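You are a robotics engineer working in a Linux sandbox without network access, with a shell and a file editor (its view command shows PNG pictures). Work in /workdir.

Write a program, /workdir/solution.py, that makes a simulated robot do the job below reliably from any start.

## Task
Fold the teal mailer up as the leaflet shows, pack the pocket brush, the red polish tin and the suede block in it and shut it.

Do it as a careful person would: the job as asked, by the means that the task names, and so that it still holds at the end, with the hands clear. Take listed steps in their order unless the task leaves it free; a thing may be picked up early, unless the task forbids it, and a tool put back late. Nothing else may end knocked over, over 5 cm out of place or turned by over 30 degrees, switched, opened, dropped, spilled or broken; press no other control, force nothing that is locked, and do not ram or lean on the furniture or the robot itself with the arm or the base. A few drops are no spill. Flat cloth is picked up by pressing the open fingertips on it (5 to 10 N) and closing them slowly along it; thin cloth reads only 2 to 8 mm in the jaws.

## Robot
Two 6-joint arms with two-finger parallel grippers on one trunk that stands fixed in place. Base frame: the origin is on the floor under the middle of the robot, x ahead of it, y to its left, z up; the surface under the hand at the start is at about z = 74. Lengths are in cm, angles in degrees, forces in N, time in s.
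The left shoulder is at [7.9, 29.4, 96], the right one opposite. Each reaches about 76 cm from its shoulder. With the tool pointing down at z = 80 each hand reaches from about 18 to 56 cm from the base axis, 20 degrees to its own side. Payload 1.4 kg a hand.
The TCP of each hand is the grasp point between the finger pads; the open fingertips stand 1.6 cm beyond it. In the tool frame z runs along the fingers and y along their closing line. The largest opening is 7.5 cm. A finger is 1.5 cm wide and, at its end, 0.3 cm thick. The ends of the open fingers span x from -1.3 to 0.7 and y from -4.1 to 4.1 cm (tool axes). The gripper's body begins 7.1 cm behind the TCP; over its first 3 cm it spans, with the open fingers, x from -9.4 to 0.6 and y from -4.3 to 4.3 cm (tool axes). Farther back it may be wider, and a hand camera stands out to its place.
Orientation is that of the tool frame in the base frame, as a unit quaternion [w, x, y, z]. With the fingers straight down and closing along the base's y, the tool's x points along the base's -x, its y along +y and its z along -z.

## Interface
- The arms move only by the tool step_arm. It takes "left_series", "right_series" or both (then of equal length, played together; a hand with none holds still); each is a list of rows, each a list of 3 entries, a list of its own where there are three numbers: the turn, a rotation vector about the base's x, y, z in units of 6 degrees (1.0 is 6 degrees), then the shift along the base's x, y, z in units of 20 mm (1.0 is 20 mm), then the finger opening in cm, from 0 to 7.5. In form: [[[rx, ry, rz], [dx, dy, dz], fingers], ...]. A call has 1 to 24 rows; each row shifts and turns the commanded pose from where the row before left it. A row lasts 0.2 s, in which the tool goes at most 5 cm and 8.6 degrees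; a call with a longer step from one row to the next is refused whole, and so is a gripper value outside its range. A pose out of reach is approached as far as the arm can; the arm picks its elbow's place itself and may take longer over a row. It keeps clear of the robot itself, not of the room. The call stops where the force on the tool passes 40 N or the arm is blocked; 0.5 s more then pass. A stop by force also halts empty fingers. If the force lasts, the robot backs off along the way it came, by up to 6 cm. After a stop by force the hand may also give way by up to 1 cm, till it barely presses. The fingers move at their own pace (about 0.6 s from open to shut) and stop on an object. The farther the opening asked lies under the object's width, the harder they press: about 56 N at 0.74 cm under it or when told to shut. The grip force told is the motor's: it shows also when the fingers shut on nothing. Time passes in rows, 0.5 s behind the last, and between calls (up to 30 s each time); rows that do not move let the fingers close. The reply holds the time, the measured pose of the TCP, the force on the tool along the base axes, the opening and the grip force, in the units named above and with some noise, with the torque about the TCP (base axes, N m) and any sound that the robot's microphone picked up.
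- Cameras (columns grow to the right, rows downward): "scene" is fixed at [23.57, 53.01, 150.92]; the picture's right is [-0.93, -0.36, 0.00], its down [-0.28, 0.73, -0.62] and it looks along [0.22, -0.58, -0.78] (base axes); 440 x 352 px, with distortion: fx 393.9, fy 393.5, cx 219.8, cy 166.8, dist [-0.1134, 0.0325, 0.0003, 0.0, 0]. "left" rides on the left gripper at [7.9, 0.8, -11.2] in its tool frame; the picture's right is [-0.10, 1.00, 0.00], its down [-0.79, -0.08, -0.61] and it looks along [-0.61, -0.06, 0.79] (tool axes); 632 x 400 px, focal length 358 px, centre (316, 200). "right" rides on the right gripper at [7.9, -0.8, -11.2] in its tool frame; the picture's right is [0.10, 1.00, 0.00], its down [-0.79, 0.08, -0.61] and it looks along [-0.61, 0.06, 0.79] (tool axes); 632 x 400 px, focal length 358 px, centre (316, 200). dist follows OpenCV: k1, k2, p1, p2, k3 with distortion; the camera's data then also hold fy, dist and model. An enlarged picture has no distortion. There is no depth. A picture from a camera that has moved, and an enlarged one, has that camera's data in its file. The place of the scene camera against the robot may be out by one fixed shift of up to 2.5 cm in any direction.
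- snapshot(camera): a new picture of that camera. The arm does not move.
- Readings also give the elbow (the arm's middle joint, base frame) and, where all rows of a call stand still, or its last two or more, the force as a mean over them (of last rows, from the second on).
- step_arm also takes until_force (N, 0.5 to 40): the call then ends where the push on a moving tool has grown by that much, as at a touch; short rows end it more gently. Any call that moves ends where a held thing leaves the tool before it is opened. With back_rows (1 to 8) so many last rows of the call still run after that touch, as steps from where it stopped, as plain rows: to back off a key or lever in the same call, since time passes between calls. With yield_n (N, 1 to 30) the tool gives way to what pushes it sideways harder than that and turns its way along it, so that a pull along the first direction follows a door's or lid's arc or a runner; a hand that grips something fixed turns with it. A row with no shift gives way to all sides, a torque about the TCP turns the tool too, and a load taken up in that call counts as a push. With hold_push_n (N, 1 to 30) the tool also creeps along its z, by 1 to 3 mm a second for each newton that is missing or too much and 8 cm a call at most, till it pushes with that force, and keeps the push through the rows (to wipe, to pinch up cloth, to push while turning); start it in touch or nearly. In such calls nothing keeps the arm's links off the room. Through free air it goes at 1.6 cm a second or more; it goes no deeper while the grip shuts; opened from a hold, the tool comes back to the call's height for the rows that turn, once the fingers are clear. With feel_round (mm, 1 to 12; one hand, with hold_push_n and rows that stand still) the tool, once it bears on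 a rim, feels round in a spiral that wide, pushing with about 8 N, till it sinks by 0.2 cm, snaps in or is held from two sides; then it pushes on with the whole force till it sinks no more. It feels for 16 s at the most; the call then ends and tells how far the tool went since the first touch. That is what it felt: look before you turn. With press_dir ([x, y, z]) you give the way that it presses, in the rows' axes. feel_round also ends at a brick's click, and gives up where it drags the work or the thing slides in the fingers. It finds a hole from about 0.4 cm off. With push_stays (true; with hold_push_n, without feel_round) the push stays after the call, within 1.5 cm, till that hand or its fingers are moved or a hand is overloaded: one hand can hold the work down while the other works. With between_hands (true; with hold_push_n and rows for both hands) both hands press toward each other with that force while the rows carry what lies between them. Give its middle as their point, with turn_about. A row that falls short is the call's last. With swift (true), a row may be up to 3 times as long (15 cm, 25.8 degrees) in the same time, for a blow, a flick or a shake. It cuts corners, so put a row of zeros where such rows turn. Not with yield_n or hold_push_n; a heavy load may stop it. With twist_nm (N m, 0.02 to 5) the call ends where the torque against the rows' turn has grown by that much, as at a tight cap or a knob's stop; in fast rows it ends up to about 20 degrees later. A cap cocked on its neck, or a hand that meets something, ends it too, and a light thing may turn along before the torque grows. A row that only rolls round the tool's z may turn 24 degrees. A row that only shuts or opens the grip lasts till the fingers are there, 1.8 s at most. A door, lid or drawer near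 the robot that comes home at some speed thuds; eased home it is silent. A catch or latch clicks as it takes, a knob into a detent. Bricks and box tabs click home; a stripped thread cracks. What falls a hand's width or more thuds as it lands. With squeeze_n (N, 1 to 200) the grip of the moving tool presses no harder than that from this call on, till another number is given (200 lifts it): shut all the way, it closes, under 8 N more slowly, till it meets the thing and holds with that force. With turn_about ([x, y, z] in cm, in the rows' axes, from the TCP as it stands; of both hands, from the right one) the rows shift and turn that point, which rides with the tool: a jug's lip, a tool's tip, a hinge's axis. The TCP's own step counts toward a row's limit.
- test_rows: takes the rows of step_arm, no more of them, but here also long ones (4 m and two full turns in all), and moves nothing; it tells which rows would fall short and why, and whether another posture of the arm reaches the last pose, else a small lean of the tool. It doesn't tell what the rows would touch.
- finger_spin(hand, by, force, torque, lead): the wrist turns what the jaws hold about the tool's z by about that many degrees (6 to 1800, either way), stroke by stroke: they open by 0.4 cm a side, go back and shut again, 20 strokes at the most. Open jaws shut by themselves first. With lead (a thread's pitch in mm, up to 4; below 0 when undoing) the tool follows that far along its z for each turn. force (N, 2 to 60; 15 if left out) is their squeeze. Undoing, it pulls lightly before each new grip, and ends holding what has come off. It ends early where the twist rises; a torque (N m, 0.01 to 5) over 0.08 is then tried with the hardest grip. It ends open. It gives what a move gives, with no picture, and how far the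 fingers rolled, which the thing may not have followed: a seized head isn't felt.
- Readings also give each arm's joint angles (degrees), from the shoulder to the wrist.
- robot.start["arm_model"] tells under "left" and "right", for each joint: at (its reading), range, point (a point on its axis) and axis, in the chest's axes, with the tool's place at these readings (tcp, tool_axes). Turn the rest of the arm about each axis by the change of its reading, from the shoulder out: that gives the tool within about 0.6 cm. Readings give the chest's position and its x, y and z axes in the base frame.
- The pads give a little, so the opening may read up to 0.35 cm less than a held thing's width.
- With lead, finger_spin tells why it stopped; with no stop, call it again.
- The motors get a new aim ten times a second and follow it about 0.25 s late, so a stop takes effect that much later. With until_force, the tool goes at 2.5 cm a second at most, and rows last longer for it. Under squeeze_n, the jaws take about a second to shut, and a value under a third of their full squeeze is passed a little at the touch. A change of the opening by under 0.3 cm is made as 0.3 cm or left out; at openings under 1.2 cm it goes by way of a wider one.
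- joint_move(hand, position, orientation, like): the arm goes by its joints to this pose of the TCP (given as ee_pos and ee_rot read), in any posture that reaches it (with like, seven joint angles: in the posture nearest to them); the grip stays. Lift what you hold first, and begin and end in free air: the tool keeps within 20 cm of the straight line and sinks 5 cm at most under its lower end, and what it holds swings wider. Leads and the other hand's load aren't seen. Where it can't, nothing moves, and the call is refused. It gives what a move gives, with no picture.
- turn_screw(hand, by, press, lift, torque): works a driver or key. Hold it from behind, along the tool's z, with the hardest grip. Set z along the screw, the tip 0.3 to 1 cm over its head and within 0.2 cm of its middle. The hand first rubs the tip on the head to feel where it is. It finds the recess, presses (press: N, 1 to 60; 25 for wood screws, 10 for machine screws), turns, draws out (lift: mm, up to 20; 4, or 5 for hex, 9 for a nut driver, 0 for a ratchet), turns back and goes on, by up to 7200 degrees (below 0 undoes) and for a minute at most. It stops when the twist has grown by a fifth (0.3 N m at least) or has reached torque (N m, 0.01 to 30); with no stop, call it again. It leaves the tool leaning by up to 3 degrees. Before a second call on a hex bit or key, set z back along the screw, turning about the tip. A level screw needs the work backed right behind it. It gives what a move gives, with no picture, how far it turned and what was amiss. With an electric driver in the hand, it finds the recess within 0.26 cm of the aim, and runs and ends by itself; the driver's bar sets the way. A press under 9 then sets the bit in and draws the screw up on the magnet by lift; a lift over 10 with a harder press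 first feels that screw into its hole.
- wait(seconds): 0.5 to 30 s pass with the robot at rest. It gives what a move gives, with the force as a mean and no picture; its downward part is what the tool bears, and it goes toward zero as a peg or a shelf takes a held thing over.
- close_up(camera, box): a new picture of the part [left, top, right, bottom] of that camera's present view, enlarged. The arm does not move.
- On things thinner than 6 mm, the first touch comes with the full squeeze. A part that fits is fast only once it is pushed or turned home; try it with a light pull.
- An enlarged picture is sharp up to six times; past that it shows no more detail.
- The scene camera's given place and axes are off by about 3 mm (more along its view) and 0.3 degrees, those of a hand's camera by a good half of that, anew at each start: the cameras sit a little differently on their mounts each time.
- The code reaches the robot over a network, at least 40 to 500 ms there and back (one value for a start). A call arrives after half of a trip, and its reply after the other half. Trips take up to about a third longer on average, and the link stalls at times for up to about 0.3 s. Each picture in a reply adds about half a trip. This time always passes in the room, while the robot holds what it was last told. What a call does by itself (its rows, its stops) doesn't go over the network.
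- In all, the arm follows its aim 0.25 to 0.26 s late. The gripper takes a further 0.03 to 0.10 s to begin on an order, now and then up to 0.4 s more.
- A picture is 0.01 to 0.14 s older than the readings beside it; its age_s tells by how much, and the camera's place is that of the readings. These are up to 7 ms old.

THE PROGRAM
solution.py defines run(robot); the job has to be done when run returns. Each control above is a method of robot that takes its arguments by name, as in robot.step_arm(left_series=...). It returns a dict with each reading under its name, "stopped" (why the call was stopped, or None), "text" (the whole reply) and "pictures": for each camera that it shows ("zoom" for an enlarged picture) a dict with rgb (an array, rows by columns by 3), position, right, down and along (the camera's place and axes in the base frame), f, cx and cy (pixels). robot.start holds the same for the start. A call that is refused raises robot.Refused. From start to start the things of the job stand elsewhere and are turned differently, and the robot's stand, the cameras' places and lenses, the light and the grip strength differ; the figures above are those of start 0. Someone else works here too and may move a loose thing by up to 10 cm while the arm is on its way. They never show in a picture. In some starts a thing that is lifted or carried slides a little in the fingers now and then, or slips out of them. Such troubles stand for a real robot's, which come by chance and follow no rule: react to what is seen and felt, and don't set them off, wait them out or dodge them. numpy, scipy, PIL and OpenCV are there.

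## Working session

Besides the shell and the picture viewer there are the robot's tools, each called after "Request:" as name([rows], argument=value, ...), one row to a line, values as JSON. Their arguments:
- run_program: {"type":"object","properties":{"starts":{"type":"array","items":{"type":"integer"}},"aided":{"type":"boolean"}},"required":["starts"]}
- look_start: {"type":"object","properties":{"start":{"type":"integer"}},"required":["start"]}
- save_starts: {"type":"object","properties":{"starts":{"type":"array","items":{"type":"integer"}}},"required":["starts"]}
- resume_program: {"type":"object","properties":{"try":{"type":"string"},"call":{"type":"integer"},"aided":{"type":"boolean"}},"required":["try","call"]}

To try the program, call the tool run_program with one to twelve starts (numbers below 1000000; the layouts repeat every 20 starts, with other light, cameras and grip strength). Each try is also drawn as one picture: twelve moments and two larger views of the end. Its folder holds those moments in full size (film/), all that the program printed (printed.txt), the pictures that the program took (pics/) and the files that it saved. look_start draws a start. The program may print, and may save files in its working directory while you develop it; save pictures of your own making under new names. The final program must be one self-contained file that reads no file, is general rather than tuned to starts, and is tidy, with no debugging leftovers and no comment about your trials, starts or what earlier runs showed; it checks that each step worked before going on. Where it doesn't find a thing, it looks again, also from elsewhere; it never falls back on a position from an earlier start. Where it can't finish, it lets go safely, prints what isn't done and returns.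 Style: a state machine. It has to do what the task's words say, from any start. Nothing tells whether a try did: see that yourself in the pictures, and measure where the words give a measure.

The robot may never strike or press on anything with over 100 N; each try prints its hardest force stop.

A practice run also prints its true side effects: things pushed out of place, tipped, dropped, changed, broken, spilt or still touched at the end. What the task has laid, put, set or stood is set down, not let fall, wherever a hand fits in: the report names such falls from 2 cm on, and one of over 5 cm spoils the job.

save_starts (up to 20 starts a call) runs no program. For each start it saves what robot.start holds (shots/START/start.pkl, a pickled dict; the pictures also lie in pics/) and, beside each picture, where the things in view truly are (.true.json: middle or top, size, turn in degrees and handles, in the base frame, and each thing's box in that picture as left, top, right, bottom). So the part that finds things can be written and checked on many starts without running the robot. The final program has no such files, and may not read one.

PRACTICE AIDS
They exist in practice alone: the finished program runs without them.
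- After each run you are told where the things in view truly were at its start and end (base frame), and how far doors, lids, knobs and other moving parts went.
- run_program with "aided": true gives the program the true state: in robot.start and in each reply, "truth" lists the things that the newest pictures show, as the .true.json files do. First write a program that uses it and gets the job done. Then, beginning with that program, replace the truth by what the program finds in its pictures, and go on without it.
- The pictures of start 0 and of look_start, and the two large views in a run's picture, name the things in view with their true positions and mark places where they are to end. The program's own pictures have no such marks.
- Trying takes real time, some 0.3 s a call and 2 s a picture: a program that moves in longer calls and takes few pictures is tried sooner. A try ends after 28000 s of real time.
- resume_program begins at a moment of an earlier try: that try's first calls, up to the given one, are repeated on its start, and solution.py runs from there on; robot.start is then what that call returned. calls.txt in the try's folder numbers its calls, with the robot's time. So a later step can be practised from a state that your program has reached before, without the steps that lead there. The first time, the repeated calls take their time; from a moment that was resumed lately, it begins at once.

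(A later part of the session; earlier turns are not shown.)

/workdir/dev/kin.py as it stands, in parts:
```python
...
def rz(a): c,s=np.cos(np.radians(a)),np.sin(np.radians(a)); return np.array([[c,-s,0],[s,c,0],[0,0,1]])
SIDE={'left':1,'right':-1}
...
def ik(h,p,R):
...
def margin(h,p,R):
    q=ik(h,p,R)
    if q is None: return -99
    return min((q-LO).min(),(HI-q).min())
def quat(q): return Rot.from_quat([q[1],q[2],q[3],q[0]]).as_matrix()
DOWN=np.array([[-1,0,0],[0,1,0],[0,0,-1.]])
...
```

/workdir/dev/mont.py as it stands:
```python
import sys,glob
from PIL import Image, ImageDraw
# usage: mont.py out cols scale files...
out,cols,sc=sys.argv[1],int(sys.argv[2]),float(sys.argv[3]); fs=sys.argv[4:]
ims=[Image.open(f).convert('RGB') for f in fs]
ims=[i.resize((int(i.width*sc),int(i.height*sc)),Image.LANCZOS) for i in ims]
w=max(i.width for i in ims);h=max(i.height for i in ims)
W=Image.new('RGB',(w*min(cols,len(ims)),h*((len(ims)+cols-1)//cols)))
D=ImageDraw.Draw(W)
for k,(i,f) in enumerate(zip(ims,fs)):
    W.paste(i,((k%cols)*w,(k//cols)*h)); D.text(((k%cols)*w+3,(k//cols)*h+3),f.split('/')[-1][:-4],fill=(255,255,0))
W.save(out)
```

View /workdir/view/a.png

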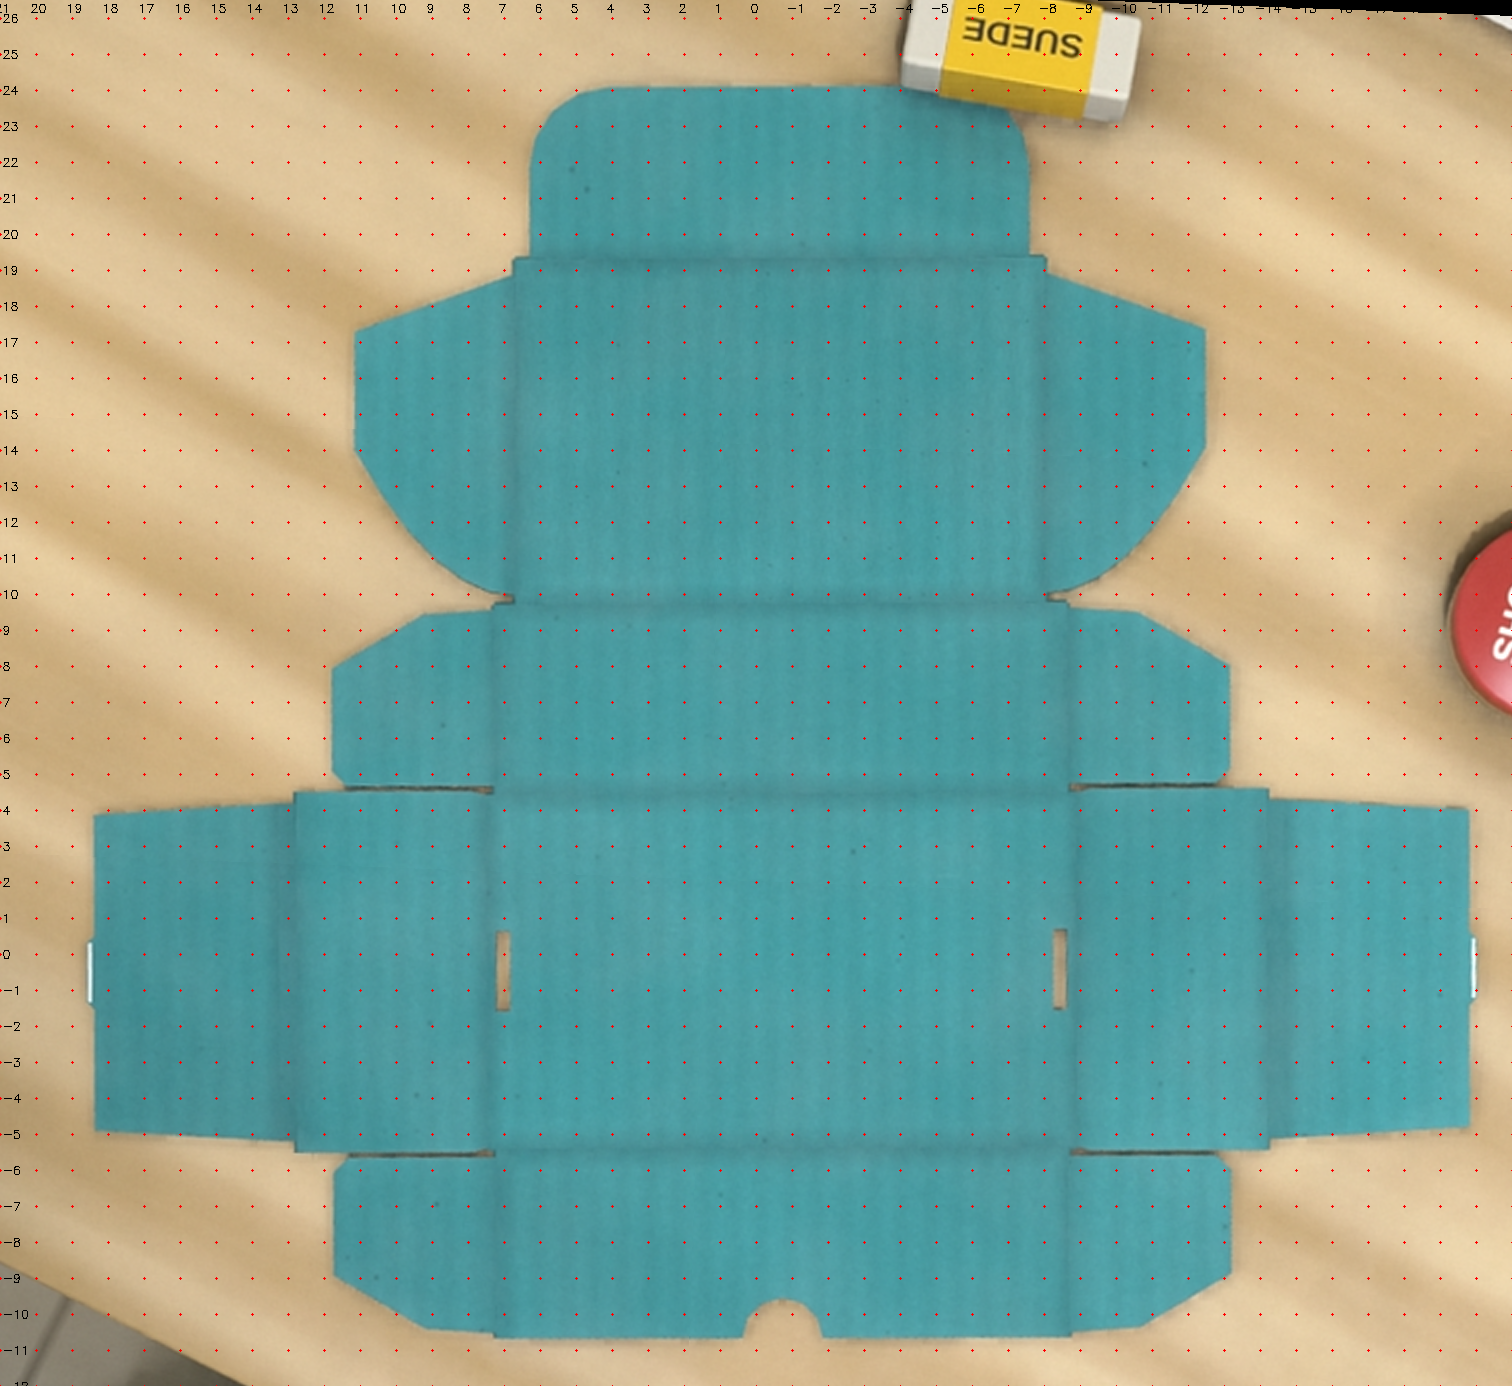

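```bash
cd /workdir
cat > dev/base1.py <<'EOF'
import time, pickle
np.set_printoptions(precision=2,suppress=True,linewidth=170)
LOG=open('log.txt','w')
def log(*a): print(*a,file=LOG); LOG.flush()
def proj(c,P):
    d=np.atleast_2d(P)-c['position']; z=d@c['along']; x=d@c['right']/z; y=d@c['down']/z
    if 'dist' in c and c['dist'] is not None:
        r=x*x+y*y; k=1+c['dist'][0]*r+c['dist'][1]*r*r; x,y=x*k,y*k
    return np.c_[c['cx']+c['f']*x,c['cy']+c.get('fy',c['f'])*y]
TIP=np.array([0,0,1.6])
def tool(z,x):
    z=np.array(z,float);z/=np.linalg.norm(z);x=np.array(x,float);x-=z*(x@z);x/=np.linalg.norm(x)
    return np.c_[x,np.cross(z,x),z]
def short(n): return ''.join(w[0] for w in n[12:].split()).upper()
class Arms:
    """poses are of the fingertip middle, in the mailer frame (o,M)"""
    def __init__(s,robot,o=None,yaw=None):
        s.robot=robot; s.r=robot.start; s.T={}; s.upd()
        s.sc=robot.start.get('pictures',{}).get('scene') or robot.snapshot(camera='scene')['pictures']['scene']
        if o is None:
            if 'teal mailer' not in s.T: s.r=robot.snapshot(camera='scene'); s.upd()
            m=s.T['teal mailer']; o=m['centre'][:2]; yaw=m['yaw']+90
        s.o=np.r_[o,74.]; s.M=rz(yaw)
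        s.cmd={h:s.pose(h) for h in SIDE}
        s.gap={h:min(7.5,max(0,s.r[h+'_finger_gap'])) for h in SIDE}
    def upd(s,r=None):
        for t in (r or s.r).get('truth',[]): s.T[t['name']]=t
        s.now={t['name'] for t in (r or s.r).get('truth',[])}
    def pose(s,h):
        R=quat(s.r[h+'_ee_rot']); p=s.r[h+'_ee_pos']+R@TIP
        return s.M.T@(p-s.o),s.M.T@R
    def world(s,t): R=s.M@t[1]; return s.o+s.M@t[0]-R@TIP,R
    def path(s,step=2.0,ang=7.0,hold=0,**kw):
        P={h:kw.pop(h) for h in list(kw) if h in SIDE}; rows={h:[] for h in P}; marks=[]
        cur=dict(s.cmd)
        for k in range(max(len(v) for v in P.values())):
            tg={}
            for h,v in P.items():
                t=v[min(k,len(v)-1)]
                if len(t)>2 and t[2] is not None: s.gap[h]=t[2]
                tg[h]=(cur[h][0] if t[0] is None else np.array(t[0],float),cur[h][1] if len(t)<2 or t[1] is None else t[1])
                if margin(h,*s.world(tg[h]))<2: log('LIMIT',h,tg[h][0],ik(h,*s.world(tg[h])))
            dv={h:(Rot.from_matrix(t[1]@cur[h][1].T).as_rotvec(degrees=True),t[0]-cur[h][0]) for h,t in tg.items()}
            n=max(1,int(np.ceil(max(max(np.linalg.norm(a)/ang,np.linalg.norm(b)/step) for a,b in dv.values())-1e-6)))
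            for i in range(n):
                for h,(a,b) in dv.items():
                    nx=(cur[h][0]+b/n,Rot.from_rotvec(a/n,degrees=True).as_matrix()@cur[h][1])
                    rows[h].append([list(s.M@a/n/6),list((s.world(nx)[0]-s.world(cur[h])[0])/2),s.gap[h]]); cur[h]=nx
        for h in P: rows[h]+=[[[0,0,0],[0,0,0],s.gap[h]]]*hold
        for i in range(0,len(rows[h]),24):
            s.r=s.robot.step_arm(**{h+'_series':v[i:i+24] for h,v in rows.items()},**kw); s.upd()
            if 'sound' in s.r['text'] or 'click' in s.r['text'] or 'heard' in s.r['text']: log('SOUND',[l for l in s.r['text'].split('\n') if not l.startswith(('left','right','chest','time'))])
            if s.r['stopped']:
                log('STOP',s.r['stopped']); cur.update({h:s.pose(h) for h in P}); break
        s.cmd=cur
        return s.r
    def go(s,**kw):
        return s.path(**{k:([v] if k in SIDE else v) for k,v in kw.items()})
    def state(s):
        m=s.T.get('teal mailer'); o=''
        if m: o='M %s y%.0f t%s '%(s.M.T@(m['centre']-s.o),m['yaw']+90,m['tilt'])
        return o+' '.join('%s=%.0f'%(short(n),t['now']) for n,t in sorted(s.T.items()) if 'now' in t and n in s.now and abs(t['now'])>.6)
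    def show(s,tag,*hs):
        o=str(tag)
        for h in hs:
            p,R=s.pose(h)
            o+=' |%s p%s e%s F%s g%.1f'%(h[0],p,p-s.cmd[h][0],s.r[h+'_contact_force']@s.M,s.r[h+'_finger_gap'])
        log(o.replace('  ',' '),'|',s.state())
    def zoom(s,p=(0,0,2),w=16):
        P=s.o+s.M@p; u=proj(s.sc,P)[0]; w=max(37,w*s.sc['f']/np.linalg.norm(P-s.sc['position']))
        u=np.clip(u,[w,w*.8],[440-w,352-w*.8])
        r=s.robot.close_up(camera='scene',box=[int(u[0]-w),int(u[1]-w*.8),int(u[0]+w),int(u[1]+w*.8)]); s.upd(r)
    def snap(s,c): r=s.robot.snapshot(camera=c); s.upd(r); return r['pictures'][c]
def sd(a): return np.sin(np.radians(a))
def cd(a): return np.cos(np.radians(a))
EOF
cat > dev/e3.py <<'EOF'
def run(robot):
    A=Arms(robot)
    RL=tool([0,-.5,-1],[-1,0,0])
    A.go(left=([0,2,6],RL,0),right=([0,-22,12],DOWN,2)); A.go(left=([0,2,-1.2],),step=1); A.show('hold','left')
    for tilt in (0,25,55):
        R=tool([0,sd(tilt),-cd(tilt)],[-1,0,0]); off=R[:,1]*1.0 if tilt else np.array([0,1.,0])
        if tilt==0: off=-off*-1
        g=2 if tilt else 0
        off=off*g/2
        A.go(right=(np.array([2.5,-21,3])+off,R,g)); A.go(right=(np.array([2.5,-21,-.7])+off,),step=1); A.show('tilt%d'%tilt,'right')
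        for b in (-20,-19,-18,-17,-16):
            A.go(right=(np.array([2.5,b,-.6])+off,),step=.5); A.show(b,'right')
        A.zoom((0,-15,1),10)
        for z in (0,.7,1.4,2.1):
            A.go(right=(np.array([2.5,-16,z])+off,),step=.5); A.show(z,'right')
        A.zoom((0,-15,1),10)
        A.go(right=(np.array([2.5,-23,3])+off,)); A.show('off','right')
EOF
cat /tmp/k.py dev/base1.py dev/e3.py > solution.py; cp /tmp/k.py dev/k.py
```

```text
(no output)
```

Request:
run_program(starts=[14], aided=true)

```text
start 14: the program ran to its end; ended at 54 s after 44 calls; force stops 0; side effects: care box is still touched; picture: runs/006_start14/film.png
truly, at the start (base frame, cm): teal mailer middle [39.6, 2.9, 74.1], turned -59.0 degrees; pocket brush middle [49.5, 29.1, 75.0], turned -73.0 degrees; teal mailer inside top [39.9, 3.1, 74.2], turned -59.0 degrees; red polish tin middle [39.0, -32.2, 74.9], turned -148.0 degrees; suede block middle [58.1, -18.2, 74.9], turned -126.0 degrees; teal mailer left outer wall middle [34.0, 12.1, 74.1], turned to -0.0 degrees (shut 90.0, open 0.0); teal mailer left wall top middle [32.5, 14.5, 74.1], turned to -0.0 degrees (shut 90.0, open 0.0); teal mailer left front ear middle [28.2, 7.6, 74.1], turned to -0.0 degrees (shut 90.0, open 0.0); teal mailer left inner wall middle [31.1, 16.8, 74.1], turned to -0.0 degrees (shut 90.0, open 0.0); teal mailer left back ear middle [40.6, 15.2, 74.1], turned to 0.0 degrees (shut 90.0, open 0.0); teal mailer front wall middle [33.2, -0.9, 74.1], turned to 0.0 degrees (shut 90.0, open 0.0); teal mailer back wall middle [45.9, 6.8, 74.1], turned to -0.0 degrees (shut 90.0, open 0.0); teal mailer left lid wing middle [47.6, 18.5, 74.1], turned to 0.0 degrees (shut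 90.0, open 0.0); teal mailer lid middle [52.2, 10.6, 74.1], turned to -0.0 degrees (shut 90.0, open 0.0); teal mailer right front ear middle [38.5, -9.3, 74.1], turned to -0.0 degrees (shut 90.0, open 0.0); teal mailer right outer wall middle [45.1, -6.2, 74.1], turned to -0.0 degrees (shut 90.0, open 0.0)
truly, at the end (base frame, cm): teal mailer middle [39.8, 2.5, 74.1], turned -59.0 degrees; pocket brush middle [49.5, 29.1, 75.0], turned -73.0 degrees; teal mailer inside top [40.2, 2.8, 74.2], turned -59.0 degrees; red polish tin middle [39.0, -32.2, 74.9], turned -148.0 degrees; suede block middle [58.1, -18.2, 74.9], turned -126.0 degrees; teal mailer back wall middle [46.2, 6.4, 74.1], turned to -0.0 degrees (shut 90.0, open 0.0); teal mailer right inner wall middle [48.3, -11.4, 74.1], turned to 0.0 degrees (shut 90.0, open 0.0); teal mailer front wall middle [33.5, -1.3, 74.1], turned to 0.0 degrees (shut 90.0, open 0.0); teal mailer left outer wall middle [34.3, 11.7, 74.1], turned to 0.0 degrees (shut 90.0, open 0.0); teal mailer right wall top middle [46.9, -9.0, 74.1], turned to -0.0 degrees (shut 90.0, open 0.0); teal mailer left back ear middle [40.9, 14.8, 74.1], turned to 0.0 degrees (shut 90.0, open 0.0); teal mailer left front ear middle [28.5, 7.2, 74.1], turned to 0.0 degrees (shut 90.0, open 0.0); teal mailer left wall top middle [32.8, 14.1, 74.1], turned to -0.0 degrees (shut 90.0, open 0.0); teal mailer right outer wall middle [45.4, -6.6, 74.1], turned to 0.0 degrees (shut 90.0, open 0.0); teal mailer left inner wall middle [31.3, 16.5, 74.1], turned to -0.0 degrees (shut 90.0, open 0.0); teal mailer right back ear middle [51.2, -2.1, 74.1], turned to 0.0 degrees (shut 90.0, open 0.0)
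truly, parts that move: teal mailer left outer wall turns from 90 (shut) to 0 (open) degrees: -0 at the start, -0 to -0 on the way, 0 at the end; teal mailer left wall top turns from 90 (shut) to 0 (open) degrees: -0 at the start, -0 to -0 on the way, -0 at the end; teal mailer left front ear turns from 90 (shut) to 0 (open) degrees: -0 at the start, -0 to -0 on the way, 0 at the end; teal mailer left inner wall turns from 90 (shut) to 0 (open) degrees: -0 at the start, -0 to -0 on the way, -0 at the end; teal mailer left back ear turns from 90 (shut) to 0 (open) degrees: 0 at the start, 0 to 0 on the way, 0 at the end; teal mailer front wall turns from 90 (shut) to 0 (open) degrees: 0 at the start, 0 to 0 on the way, 0 at the end; teal mailer back wall turns from 90 (shut) to 0 (open) degrees: -0 at the start, -0 to -0 on the way, -0 at the end; teal mailer left lid wing turns from 90 (shut) to 0 (open) degrees: 0 at the start, 0 to 0 on the way, 0 at the end
```

```bash
cd /workdir; R=$(ls -d runs/* | tail -1); cat $R/log.txt; python3 dev/mont.py view/a.png 3 1 $R/pics/*zoom.png
```

```text
LIMIT right [  0. -22.  12.] None
hold |l p[0.21 1.4 0.04] e[ 0.21 -0.6  1.24] F[-1.68 1.48 4.3 ] g0.0 | M [ 0.02 -0.36  0.1 ] y31 t0 
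LIMIT right [  2.5 -21.    3. ] None
LIMIT right [  2.5 -21.   -0.7] None
tilt0 |r p[ 1.57 -21.28  0.62] e[-0.93 -0.28 1.32] F[14.06 -3.2 -0.8 ] g0.0 | M [ 0.02 -0.36  0.1 ] y31 t0 
-20 |r p[ 1.3 -20.35  0.28] e[-1.2 -0.35 0.88] F[ 9.26 -2.06 -0.9 ] g0.0 | M [ 0.02 -0.36  0.1 ] y31 t0 
-19 |r p[ 1.29 -19.36  0.34] e[-1.21 -0.36 0.94] F[ 2.23 -1.34 0.1 ] g0.0 | M [ 0.02 -0.36  0.1 ] y31 t0 
-18 |r p[ 1.3 -18.31  0.31] e[-1.2 -0.31 0.91] F[ 3.38 -2.15 -1. ] g0.0 | M [ 0.02 -0.36  0.1 ] y31 t0 
-17 |r p[ 1.45 -17.35  0.41] e[-1.05 -0.35 1.01] F[12.42 -1.86 -2.3 ] g0.0 | M [ 0.02 -0.36  0.1 ] y31 t0 
-16 |r p[ 1.26 -16.29  0.31] e[-1.24 -0.29 0.91] F[ 1.11 -0.09 -1.4 ] g0.0 | M [ 0.02 -0.36  0.1 ] y31 t0 
0 |r p[ 1.25 -16.3  0.65] e[-1.25 -0.3  0.65] F[-7.2  0.24 -1.4 ] g0.0 | M [ 0.02 -0.36  0.1 ] y31 t0 
0.7 |r p[ 1.21 -16.24  1.16] e[-1.29 -0.24 0.46] F[-9.31 0.81 -1.6 ] g0.0 | M [ 0.02 -0.36  0.1 ] y31 t0 
1.4 |r p[ 1.37 -16.27  1.93] e[-1.13 -0.27 0.53] F[-1.51 -0.38 -2.1 ] g0.0 | M [ 0.02 -0.36  0.1 ] y31 t0 
2.1 |r p[ 1.39 -16.25  2.74] e[-1.11 -0.25 0.64] F[-1.59 0.26 -2.4 ] g0.0 | M [ 0.02 -0.36  0.1 ] y31 t0 
LIMIT right [  2.5 -23.    3. ] None
off |r p[ 2.98 -22.72  3.7 ] e[0.48 0.28 0.7 ] F[-2.61 1.68 -0.6 ] g0.0 | M [ 0.02 -0.36  0.1 ] y31 t0 
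LIMIT right [  2.5  -20.09   3.42] None
LIMIT right [  2.5  -20.09  -0.28] None
tilt25 |r p[ 1.02 -22.11  0.23] e[-1.48 -2.02 0.51] F[12.26 -2.12 -1.9 ] g2.0 | M [ 0.02 -0.36  0.1 ] y31 t0 
LIMIT right [  2.5  -19.09  -0.18] None
-20 |r p[ 0.77 -21.58  0.21] e[-1.73 -2.49 0.39] F[-5.83 0.  -1.2 ] g2.0 | M [ 0.02 -0.36  0.1 ] y31 t0 
LIMIT right [  2.5  -18.09  -0.18] None
-19 |r p[ 0.89 -20.52  0.24] e[-1.61 -2.43 0.42] F[ 1.7 -0.67 -1.3 ] g2.0 | M [ 0.02 -0.36  0.1 ] y31 t0 
LIMIT right [  2.5  -17.09  -0.18] None
-18 |r p[ 0.94 -19.44  0.29] e[-1.56 -2.35 0.47] F[15.47 -3.58 -2.5 ] g2.0 | M [ 0.02 -0.36  0.1 ] y31 t0 
LIMIT right [  2.5  -16.09  -0.18] None
-17 |r p[ 1.05 -18.5  0.32] e[-1.45 -2.41 0.5 ] F[14.95 -3.27 -2.6 ] g2.0 | M [ 0.02 -0.36  0.1 ] y31 t0 
LIMIT right [  2.5  -15.09  -0.18] None
-16 |r p[ 1.05 -17.7  0.34] e[-1.45 -2.6  0.52] F[11.85 -3.39 -1. ] g2.0 | M [ 0.02 -0.36  0.1 ] y31 t0 
LIMIT right [  2.5  -15.09   0.42] None
0 |r p[ 0.85 -17.6  0.44] e[-1.65 -2.5  0.02] F[ 4.49 -0.48 -2.3 ] g2.0 | M [ 0.02 -0.36  0.1 ] y31 t0 
LIMIT right [  2.5  -15.09   1.12] None
0.7 |r p[ 0.91 -17.58  1.25] e[-1.59 -2.49 0.13] F[-0.31 0.07 -2.3 ] g2.0 | M [ 0.02 -0.36  0.1 ] y31 t0 
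LIMIT right [  2.5  -15.09   1.82] None
1.4 |r p[ 0.87 -17.52  1.81] e[-1.63 -2.43 -0.01] F[-0.41 -0.1 -3. ] g2.0 | M [ 0.02 -0.36  0.1 ] y31 t0 
LIMIT right [  2.5  -15.09   2.52] None
2.1 |r p[ 0.91 -17.51  2.57] e[-1.59 -2.42 0.05] F[-2.5  0.69 -1.7 ] g2.0 | M [ 0.02 -0.36  0.1 ] y31 t0 
LIMIT right [  2.5  -22.09   3.42] None
off |r p[ 2.44 -23.55  3.49] e[-0.06 -1.46 0.07] F[-2.64 0.65 -1.6 ] g2.0 | M [ 0.02 -0.36  0.1 ] y31 t0 
LIMIT right [  2.5  -20.43   3.82] None
LIMIT right [  2.5  -20.43   0.12] None
tilt55 |r p[ 0.7 -22.86 -0.07] e[-1.8 -2.43 -0.19] F[11.95 -2.63 -2.7 ] g2.0 | M [ 0.02 -0.36  0.1 ] y31 t0 
LIMIT right [  2.5  -19.43   0.22] None
-20 |r p[ 0.81 -22.51  0.25] e[-1.69 -3.09 0.03] F[13.05 -4.69 -2.2 ] g2.0 | M [ 0.02 -0.36  0.1 ] y31 t0 
LIMIT right [  2.5  -18.43   0.22] None
-19 |r p[ 0.62 -21.38  0.23] e[-1.88 -2.95 0.01] F[10.6 -3.33 -0.8 ] g2.0 | M [ 0.02 -0.36  0.1 ] y31 t0 
LIMIT right [  2.5  -17.43   0.22] None
-18 |r p[ 0.63 -20.57  0.19] e[-1.87 -3.14 -0.03] F[14.4 -4.57 -2.1 ] g2.0 | M [ 0.02 -0.36  0.1 ] y31 t0 
LIMIT right [  2.5  -16.43   0.22] None
-17 |r p[ 0.5 -19.52  0.19] e[-2.  -3.1 -0.03] F[-2.54 -1.51 -0.7 ] g2.0 | M [ 0.02 -0.36  0.1 ] y31 t0 
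LIMIT right [  2.5  -15.43   0.22] None
-16 |r p[ 0.67 -18.41  0.19] e[-1.83 -2.98 -0.03] F[ 6.33 -2.28 -1.2 ] g2.0 | M [ 0.02 -0.36  0.1 ] y31 t0 
LIMIT right [  2.5  -15.43   0.82] None
0 |r p[ 0.69 -18.43  0.42] e[-1.81 -3.01 -0.4 ] F[ 4.85 -1.05 -1.7 ] g2.0 | M [ 0.02 -0.36  0.1 ] y31 t0 
LIMIT right [  2.5  -15.43   1.52] None
0.7 |r p[ 0.5 -18.38  0.97] e[-2.  -2.95 -0.55] F[-3.93 0.26 -2.7 ] g2.0 | M [ 0.02 -0.36  0.1 ] y31 t0 
LIMIT right [  2.5  -15.43   2.22] None
1.4 |r p[ 0.52 -18.39  1.72] e[-1.98 -2.97 -0.5 ] F[ 2.62 -0.88 -2.5 ] g2.0 | M [ 0.02 -0.36  0.1 ] y31 t0 
LIMIT right [  2.5  -15.43   2.92] None
2.1 |r p[ 0.64 -18.38  2.62] e[-1.86 -2.96 -0.3 ] F[ 7.7 -3.11 -2.5 ] g2.0 | M [ 0.02 -0.36  0.1 ] y31 t0 
LIMIT right [  2.5  -22.43   3.82] None
off |r p[ 3.54 -24.17  5.05] e[ 1.04 -1.74 1.23] F[-7.77 2.8  1.2 ] g2.0 | M [-0.03 -0.45  0.1 ] y31 t0 
```

View /workdir/view/a.png

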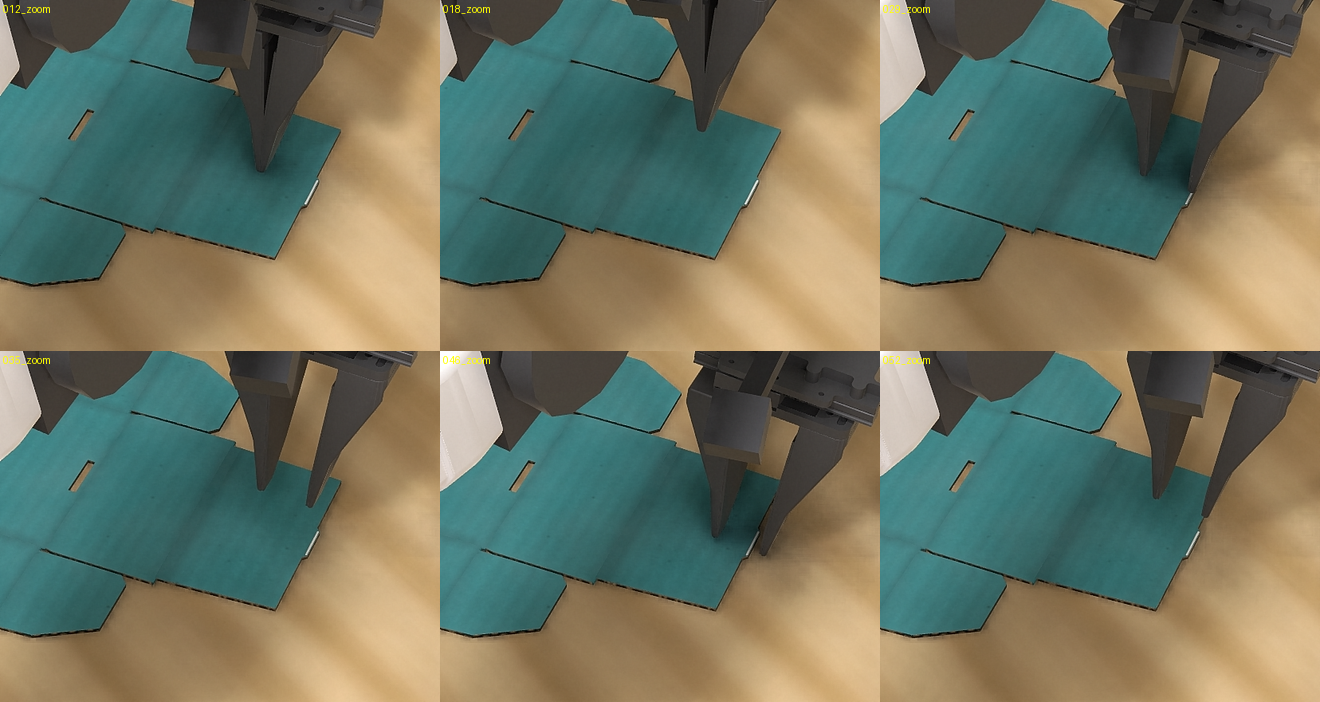

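```bash
cd /workdir; sed -i 's/np.set_printoptions(precision=2/np.set_printoptions(precision=1/' dev/base1.py
cat > dev/e3.py <<'EOF'
def run(robot):
    A=Arms(robot)
    RL=tool([0,-.5,-1],[-1,0,0])
    A.go(left=([0,2,6],RL,0),right=([0,-22,12],DOWN,2)); A.go(left=([0,2,-1.5],),step=1); A.show('hold','left')
    for tilt in (55,25,0):
        R=tool([0,sd(tilt),-cd(tilt)],[-1,0,0])
        g=2 if tilt else 0
        off=R[:,1]*g/2
        A.go(right=(np.array([2.5,-21,3])+off,R,g)); A.go(right=(np.array([2.5,-21,-.9])+off,),step=1); A.show('tilt%d'%tilt,'right')
        for b in (-18.5,-17,-15.5):
            A.go(right=(np.array([2.5,b,-.8])+off,),step=.5); A.show(b,'right')
        A.zoom((0,-15,1),10)
        for z in (0.3,1.2,2.1):
            A.go(right=(np.array([2.5,-15.5,z])+off,),step=.5); A.show(z,'right')
        A.zoom((0,-15,1),10)
        A.go(right=(np.array([2.5,-23,3])+off,)); A.show('off','right')
EOF
cat dev/k.py dev/base1.py dev/e3.py > solution.py
```

```text
(no output)
```

Request:
run_program(starts=[9], aided=true)

```text
start 9: the program ran to its end; ended at 50 s after 35 calls; force stops 0; side effects: care box is still touched; picture: runs/007_start9/film.png
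truly, at the start (base frame, cm): teal mailer middle [41.1, -4.5, 74.1], turned -112.0 degrees; pocket brush middle [53.4, 19.4, 75.0], turned -10.0 degrees; teal mailer inside top [41.5, -4.6, 74.2], turned -112.0 degrees; red polish tin middle [65.1, -39.6, 74.9], turned 12.0 degrees; suede block middle [43.8, -28.6, 74.9], turned 52.0 degrees; teal mailer front wall middle [34.3, -1.7, 74.1], turned to 0.0 degrees (shut 90.0, open 0.0); teal mailer right inner wall middle [34.9, -19.5, 74.1], turned to -0.0 degrees (shut 90.0, open 0.0); teal mailer left front ear middle [38.2, 7.5, 74.1], turned to -0.0 degrees (shut 90.0, open 0.0); teal mailer right wall top middle [36.0, -17.0, 74.1], turned to -0.0 degrees (shut 90.0, open 0.0); teal mailer right outer wall middle [37.0, -14.4, 74.1], turned to -0.0 degrees (shut 90.0, open 0.0); teal mailer right front ear middle [30.6, -10.9, 74.1], turned to -0.0 degrees (shut 90.0, open 0.0); teal mailer right back ear middle [44.1, -16.4, 74.1], turned to 0.0 degrees (shut 90.0, open 0.0); teal mailer left outer wall middle [45.2, 5.4, 74.1], turned to -0.0 degrees (shut 90.0, open 0.0); teal mailer left wall top middle [46.3, 8.0, 74.1], turned to -0.0 degrees (shut 90.0, open 0.0); teal mailer right lid wing middle [51.4, -18.6, 74.1], turned to 0.0 degrees (shut 90.0, open 0.0); teal mailer left inner wall middle [47.3, 10.6, 74.1], turned to -0.0 degrees (shut 90.0, open 0.0)
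truly, at the end (base frame, cm): teal mailer middle [42.1, -2.2, 74.1], turned -111.0 degrees; pocket brush middle [53.4, 19.4, 75.0], turned -10.0 degrees; teal mailer inside top [42.4, -2.4, 74.2], turned -111.0 degrees; red polish tin middle [65.1, -39.6, 74.9], turned 12.0 degrees; suede block middle [44.5, -28.0, 74.9], turned 42.0 degrees; teal mailer back wall middle [49.0, -4.9, 74.1], turned to 0.0 degrees (shut 90.0, open 0.0); teal mailer front wall middle [35.1, 0.4, 74.1], turned to 0.0 degrees (shut 90.0, open 0.0); teal mailer right inner wall middle [36.3, -17.5, 74.1], turned to 0.0 degrees (shut 90.0, open 0.0); teal mailer right outer wall middle [38.3, -12.2, 74.1], turned to 0.0 degrees (shut 90.0, open 0.0); teal mailer left outer wall middle [45.9, 7.8, 74.1], turned to 0.0 degrees (shut 90.0, open 0.0); teal mailer right back ear middle [45.3, -14.1, 74.1], turned to 0.0 degrees (shut 90.0, open 0.0); teal mailer left back ear middle [52.4, 4.5, 74.1], turned to 0.0 degrees (shut 90.0, open 0.0); teal mailer right front ear middle [31.7, -8.9, 74.1], turned to 0.0 degrees (shut 90.0, open 0.0); teal mailer left front ear middle [38.8, 9.6, 74.1], turned to 0.0 degrees (shut 90.0, open 0.0); teal mailer right wall top middle [37.3, -14.9, 74.1], turned to -0.0 degrees (shut 90.0, open 0.0); teal mailer left wall top middle [46.9, 10.4, 74.1], turned to -0.0 degrees (shut 90.0, open 0.0)
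truly, parts that move: teal mailer front wall turns from 90 (shut) to 0 (open) degrees: 0 at the start, 0 to 0 on the way, 0 at the end; teal mailer right inner wall turns from 90 (shut) to 0 (open) degrees: -0 at the start, -0 to -0 on the way, 0 at the end; teal mailer left front ear turns from 90 (shut) to 0 (open) degrees: -0 at the start, -0 to -0 on the way, 0 at the end; teal mailer right wall top turns from 90 (shut) to 0 (open) degrees: -0 at the start, -0 to -0 on the way, -0 at the end; teal mailer right outer wall turns from 90 (shut) to 0 (open) degrees: -0 at the start, -0 to -0 on the way, 0 at the end; teal mailer right front ear turns from 90 (shut) to 0 (open) degrees: -0 at the start, -0 to -0 on the way, 0 at the end; teal mailer right back ear turns from 90 (shut) to 0 (open) degrees: 0 at the start, 0 to 0 on the way, 0 at the end; teal mailer left outer wall turns from 90 (shut) to 0 (open) degrees: -0 at the start, -0 to -0 on the way, 0 at the end
```

```bash
cd /workdir; R=$(ls -d runs/* | tail -1); cat $R/log.txt; python3 dev/mont.py view/a.png 3 1 $R/pics/*zoom.png
```

```text
hold |l p[0.2 1.8 0.7] e[ 0.2 -0.2 2.2] F[-1.  0.8 6.2] g0.0 | M [0.  0.  0.1] y-22 t0 
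tilt55 |r p[ 2. -20.3  0.9] e[-0.5 0.1 1. ] F[-4.7 -2.4 8.6] g2.0 | M [0.  0.  0.1] y-22 t0 
-18.5 |r p[ 2.9 -18.6  1.1] e[ 0.4 -0.7 1.1] F[ 1.6 -12.3 10.8] g2.0 | M [0.  0.  0.1] y-22 t0 
-17 |r p[ 3.2 -17.2  1.1] e[ 0.7 -0.8 1.1] F[ 1.2 -10.8  9.7] g2.0 | M [0.1 1.2 0.1] y-22 t0 
-15.5 |r p[ 3.6 -15.8  1.3] e[ 1.1 -0.9 1.3] F[ 1.7 -12.7 11.5] g2.0 | M [0.  2.4 0.1] y-21 t0 
0.3 |r p[ 3.3 -15.1  1.5] e[ 0.8 -0.2 0.4] F[ 2. -2.2 -0.4] g2.0 | M [-0.   2.7  0.1] y-21 t0 
1.2 |r p[ 2.6 -14.9  1.9] e[ 0.1 0.1 -0.1] F[ 3.2 -0.2 -3.5] g2.0 | M [-0.   2.7  0.1] y-21 t0 
2.1 |r p[ 2.5 -14.8  2.8] e[ 0.  0.1 -0.2] F[ 2.9 -0.5 -2.2] g2.0 | M [-0.   2.7  0.1] y-21 t0 
off |r p[ 1.9 -22.5  3.4] e[-0.6 -0.1 -0.4] F[-0.5 0.7 -2. ] g2.0 | M [-0.   2.7  0.1] y-21 t0 
tilt25 |r p[ 2.9 -20.  0.5] e[0.4 0.1 1. ] F[-1.9 -1.6 9.9] g2.0 | M [0.  2.6 0.1] y-21 t0 
-18.5 |r p[ 2.8 -19.6  0.4] e[ 0.3 -2.  0.8] F[ -2.6 -10.6 12.4] g2.1 | M [0.  2.6 0.1] y-21 t0 
-17 |r p[ 2.8 -19.4  0.4] e[ 0.3 -3.3 0.8] F[ -1.5 -14.2 14.9] g2.1 | M [0.  2.6 0.1] y-21 t0 
-15.5 |r p[ 2.9 -18.3  0.4] e[ 0.4 -3.7 0.7] F[ -2.1 -14.2 14.7] g2.1 | M [0.  2.6 0.1] y-21 t0 
0.3 |r p[ 2.7 -15.1  0.9] e[ 0.2 -0.5 0.2] F[-1.6 -0.9 1.8] g2.0 | M [0.  2.6 0.1] y-21 t0 
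1.2 |r p[ 2.6 -15.1  1. ] e[ 0.1 -0.5 -0.6] F[-1.3 -0.7 -2. ] g2.0 | M [0.  2.6 0.1] y-21 t0 
2.1 |r p[ 2.4 -15.1  1.8] e[-0.1 -0.6 -0.7] F[-0.5 -1.3 -1.7] g2.0 | M [0.  2.6 0.1] y-21 t0 
off |r p[ 2.8 -22.1  3.2] e[ 0.3 0. -0.2] F[ 2.7 2.1 -2.7] g2.0 | M [0.1 2.5 0.1] y-21 t0 
tilt0 |r p[ 2.9 -21.  -0.1] e[0.4 0. 0.8] F[-0.5 -0.3 6.6] g0.0 | M [0.1 2.5 0.1] y-21 t0 
-18.5 |r p[ 2.6 -20.2 -0.2] e[ 0.1 -1.7 0.6] F[-3. -5.4 4.8] g0.0 | M [0.1 2.5 0.1] y-21 t0 
-17 |r p[ 2.5 -19.1 -0.2] e[ 0. -2.1 0.6] F[-3.7 -5.4 5.4] g0.0 | M [0.1 2.5 0.1] y-21 t0 
-15.5 |r p[ 2.4 -17.6 -0.2] e[-0.1 -2.1 0.6] F[-5.1 -8.  5.9] g0.0 | M [0.1 2.5 0.1] y-21 t0 
0.3 |r p[ 2.2 -16.2  0.1] e[-0.3 -0.7 -0.2] F[ 1.8 -1.1 -2.6] g0.0 | M [0.1 2.5 0.1] y-21 t0 
1.2 |r p[ 2.3 -16.1  0.6] e[-0.2 -0.6 -0.6] F[ 0.3 -0.7 -2.5] g0.0 | M [0.1 2.5 0.1] y-21 t0 
2.1 |r p[ 2.5 -16.  1.4] e[ 0. -0.5 -0.7] F[-0. -0.8 -3.1] g0.0 | M [0.1 2.5 0.1] y-21 t0 
off |r p[ 2.6 -23.  2.8] e[ 0.1 -0. -0.2] F[ 3.  2.1 -1.7] g0.0 | M [0.1 2.5 0.1] y-21 t0 
```

View /workdir/view/a.png

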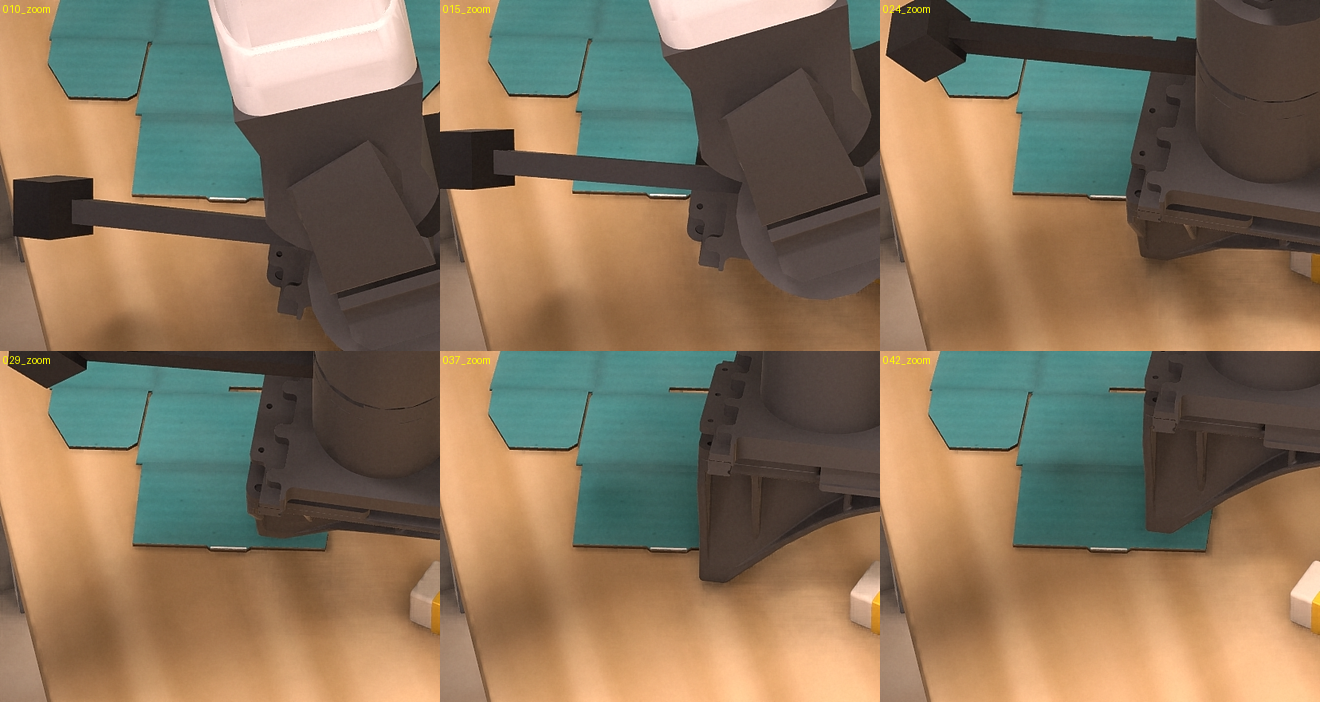

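```bash
cd /workdir; cat >> dev/base1.py <<'EOF'
def hz(A,h,off=(0,0,0),w=70):
    c=A.robot.start['pictures'][h] if h in A.robot.start.get('pictures',{}) else None
    s=SIDE[h]; r=np.array([-.1*s,1,0]);d=np.array([-.79,-.08*s,-.61]);al=np.array([-.61,-.06*s,.79])
    v=TIP+off-[7.9,.8*s,-11.2]; u=np.array([316+358*(v@r)/(v@al),200+358*(v@d)/(v@al)])
    A.upd(A.robot.close_up(camera=h,box=[int(u[0]-w),int(u[1]-w*.63),int(u[0]+w),int(u[1]+w*.63)]))
EOF
cat > dev/e3.py <<'EOF'
def run(robot):
    A=Arms(robot)
    RL=tool([0,-.5,-1],[-1,0,0])
    A.go(left=([0,2,6],RL,0),right=([0,-22,12],DOWN,2)); A.go(left=([0,2,-2.8],),step=1); A.show('hold','left')
    for tilt,g in ((0,6),(12,4),(25,3),(45,2),(60,2),(15,0)):
        R=tool([0,sd(tilt),-cd(tilt)],[-1,0,0])
        if tilt==0: R=tool([0,sd(5),-cd(5)],[-1,0,0])
        off=R[:,1]*g/2
        e=(A.M.T@(A.T['teal mailer']['centre']-A.o))[1]-18.76
        A.go(right=(np.array([-2.5,e-1.2,3])+off,R,g)); A.go(right=(np.array([-2.5,e-1.2,-1])+off,),step=.7); A.show('tilt%d'%tilt,'right')
        z=A.pose('right')[0][2]-off[2]-.15
        A.go(right=(np.array([-2.5,e-1.2,z])+off,))
        A.go(right=(np.array([-2.5,e+1.5,z])+off,),step=.3); A.show('push','right')
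        hz(A,'right',(0,-g/2,0),55)
        for dz in (.6,1.2,2.2):
            A.go(right=(np.array([-2.5,e+1.5+dz*.4,z+dz])+off,),step=.2); A.show(dz,'right')
        hz(A,'right',(0,-g/2,0),90)
        A.go(right=(np.array([-2.5,e-3,3.5])+off,)); A.show('off')
EOF
cat dev/k.py dev/base1.py dev/e3.py > solution.py
cat > dev/v.sh <<'EOF'
#!/bin/bash
# v.sh cols scale : log + montage of last run
cd /workdir; R=$(ls -d runs/* | tail -1); cat $R/log.txt; grep -A12 Traceback $R/printed.txt; python3 dev/mont.py view/a.png ${1:-3} ${2:-1} $(ls $R/pics/*.png | grep -v /000_)
EOF
chmod +x dev/v.sh
```

```text
(no output)
```

Request:
run_program(starts=[9], aided=true)

```text
start 9: the program ran to its end; ended at 95 s after 62 calls; force stops 0; side effects: care box is still touched; picture: runs/008_start9/film.png
truly, at the start (base frame, cm): teal mailer middle [41.1, -4.5, 74.1], turned -112.0 degrees; pocket brush middle [53.4, 19.4, 75.0], turned -10.0 degrees; teal mailer inside top [41.5, -4.6, 74.2], turned -112.0 degrees; red polish tin middle [65.1, -39.6, 74.9], turned 12.0 degrees; suede block middle [43.8, -28.6, 74.9], turned 52.0 degrees; teal mailer front wall middle [34.3, -1.7, 74.1], turned to 0.0 degrees (shut 90.0, open 0.0); teal mailer right inner wall middle [34.9, -19.5, 74.1], turned to -0.0 degrees (shut 90.0, open 0.0); teal mailer left front ear middle [38.2, 7.5, 74.1], turned to -0.0 degrees (shut 90.0, open 0.0); teal mailer right wall top middle [36.0, -17.0, 74.1], turned to -0.0 degrees (shut 90.0, open 0.0); teal mailer right outer wall middle [37.0, -14.4, 74.1], turned to -0.0 degrees (shut 90.0, open 0.0); teal mailer right front ear middle [30.6, -10.9, 74.1], turned to -0.0 degrees (shut 90.0, open 0.0); teal mailer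 right back ear middle [44.1, -16.4, 74.1], turned to 0.0 degrees (shut 90.0, open 0.0); teal mailer left outer wall middle [45.2, 5.4, 74.1], turned to -0.0 degrees (shut 90.0, open 0.0); teal mailer left wall top middle [46.3, 8.0, 74.1], turned to -0.0 degrees (shut 90.0, open 0.0); teal mailer right lid wing middle [51.4, -18.6, 74.1], turned to 0.0 degrees (shut 90.0, open 0.0); teal mailer left inner wall middle [47.3, 10.6, 74.1], turned to -0.0 degrees (shut 90.0, open 0.0)
truly, at the end (base frame, cm): teal mailer middle [42.6, -3.2, 74.1], turned -117.0 degrees; pocket brush middle [53.4, 19.4, 75.0], turned -10.0 degrees; teal mailer inside top [42.9, -3.4, 74.2], turned -117.0 degrees; red polish tin middle [65.1, -39.6, 74.9], turned 12.0 degrees; suede block middle [43.8, -28.6, 74.9], turned 52.0 degrees; teal mailer back wall middle [49.2, -6.6, 74.1], turned to 0.0 degrees (shut 90.0, open 0.0); teal mailer right inner wall middle [35.1, -17.7, 74.1], turned to 0.1 degrees (shut 90.0, open 0.0); teal mailer front wall middle [36.0, 0.2, 74.1], turned to 0.0 degrees (shut 90.0, open 0.0); teal mailer left outer wall middle [47.5, 6.3, 74.1], turned to 0.0 degrees (shut 90.0, open 0.0); teal mailer right wall top middle [36.3, -15.2, 74.1], turned to -0.1 degrees (shut 90.0, open 0.0); teal mailer left back ear middle [53.6, 2.3, 74.1], turned to 0.0 degrees (shut 90.0, open 0.0); teal mailer right outer wall middle [37.6, -12.7, 74.1], turned to 0.0 degrees (shut 90.0, open 0.0); teal mailer left front ear middle [40.6, 9.0, 74.1], turned to 0.0 degrees (shut 90.0, open 0.0); teal mailer left wall top middle [48.8, 8.8, 74.1], turned to -0.0 degrees (shut 90.0, open 0.0); teal mailer right back ear middle [44.5, -15.3, 74.1], turned to 0.1 degrees (shut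 90.0, open 0.0); teal mailer right front ear middle [31.5, -8.7, 74.1], turned to 0.0 degrees (shut 90.0, open 0.0)
truly, parts that move: teal mailer front wall turns from 90 (shut) to 0 (open) degrees: 0 at the start, 0 to 0 on the way, 0 at the end; teal mailer right inner wall turns from 90 (shut) to 0 (open) degrees: -0 at the start, -0 to 1.8 on the way, 0.1 at the end; teal mailer left front ear turns from 90 (shut) to 0 (open) degrees: -0 at the start, -0 to -0 on the way, 0 at the end; teal mailer right wall top turns from 90 (shut) to 0 (open) degrees: -0 at the start, -0.1 to 1.6 on the way, -0.1 at the end; teal mailer right outer wall turns from 90 (shut) to 0 (open) degrees: -0 at the start, -0 to -0 on the way, 0 at the end; teal mailer right front ear turns from 90 (shut) to 0 (open) degrees: -0 at the start, -0 to -0 on the way, 0 at the end; teal mailer right back ear turns from 90 (shut) to 0 (open) degrees: 0 at the start, 0 to 0.1 on the way, 0.1 at the end; teal mailer left outer wall turns from 90 (shut) to 0 (open) degrees: -0 at the start, -0 to -0 on the way, 0 at the end
```

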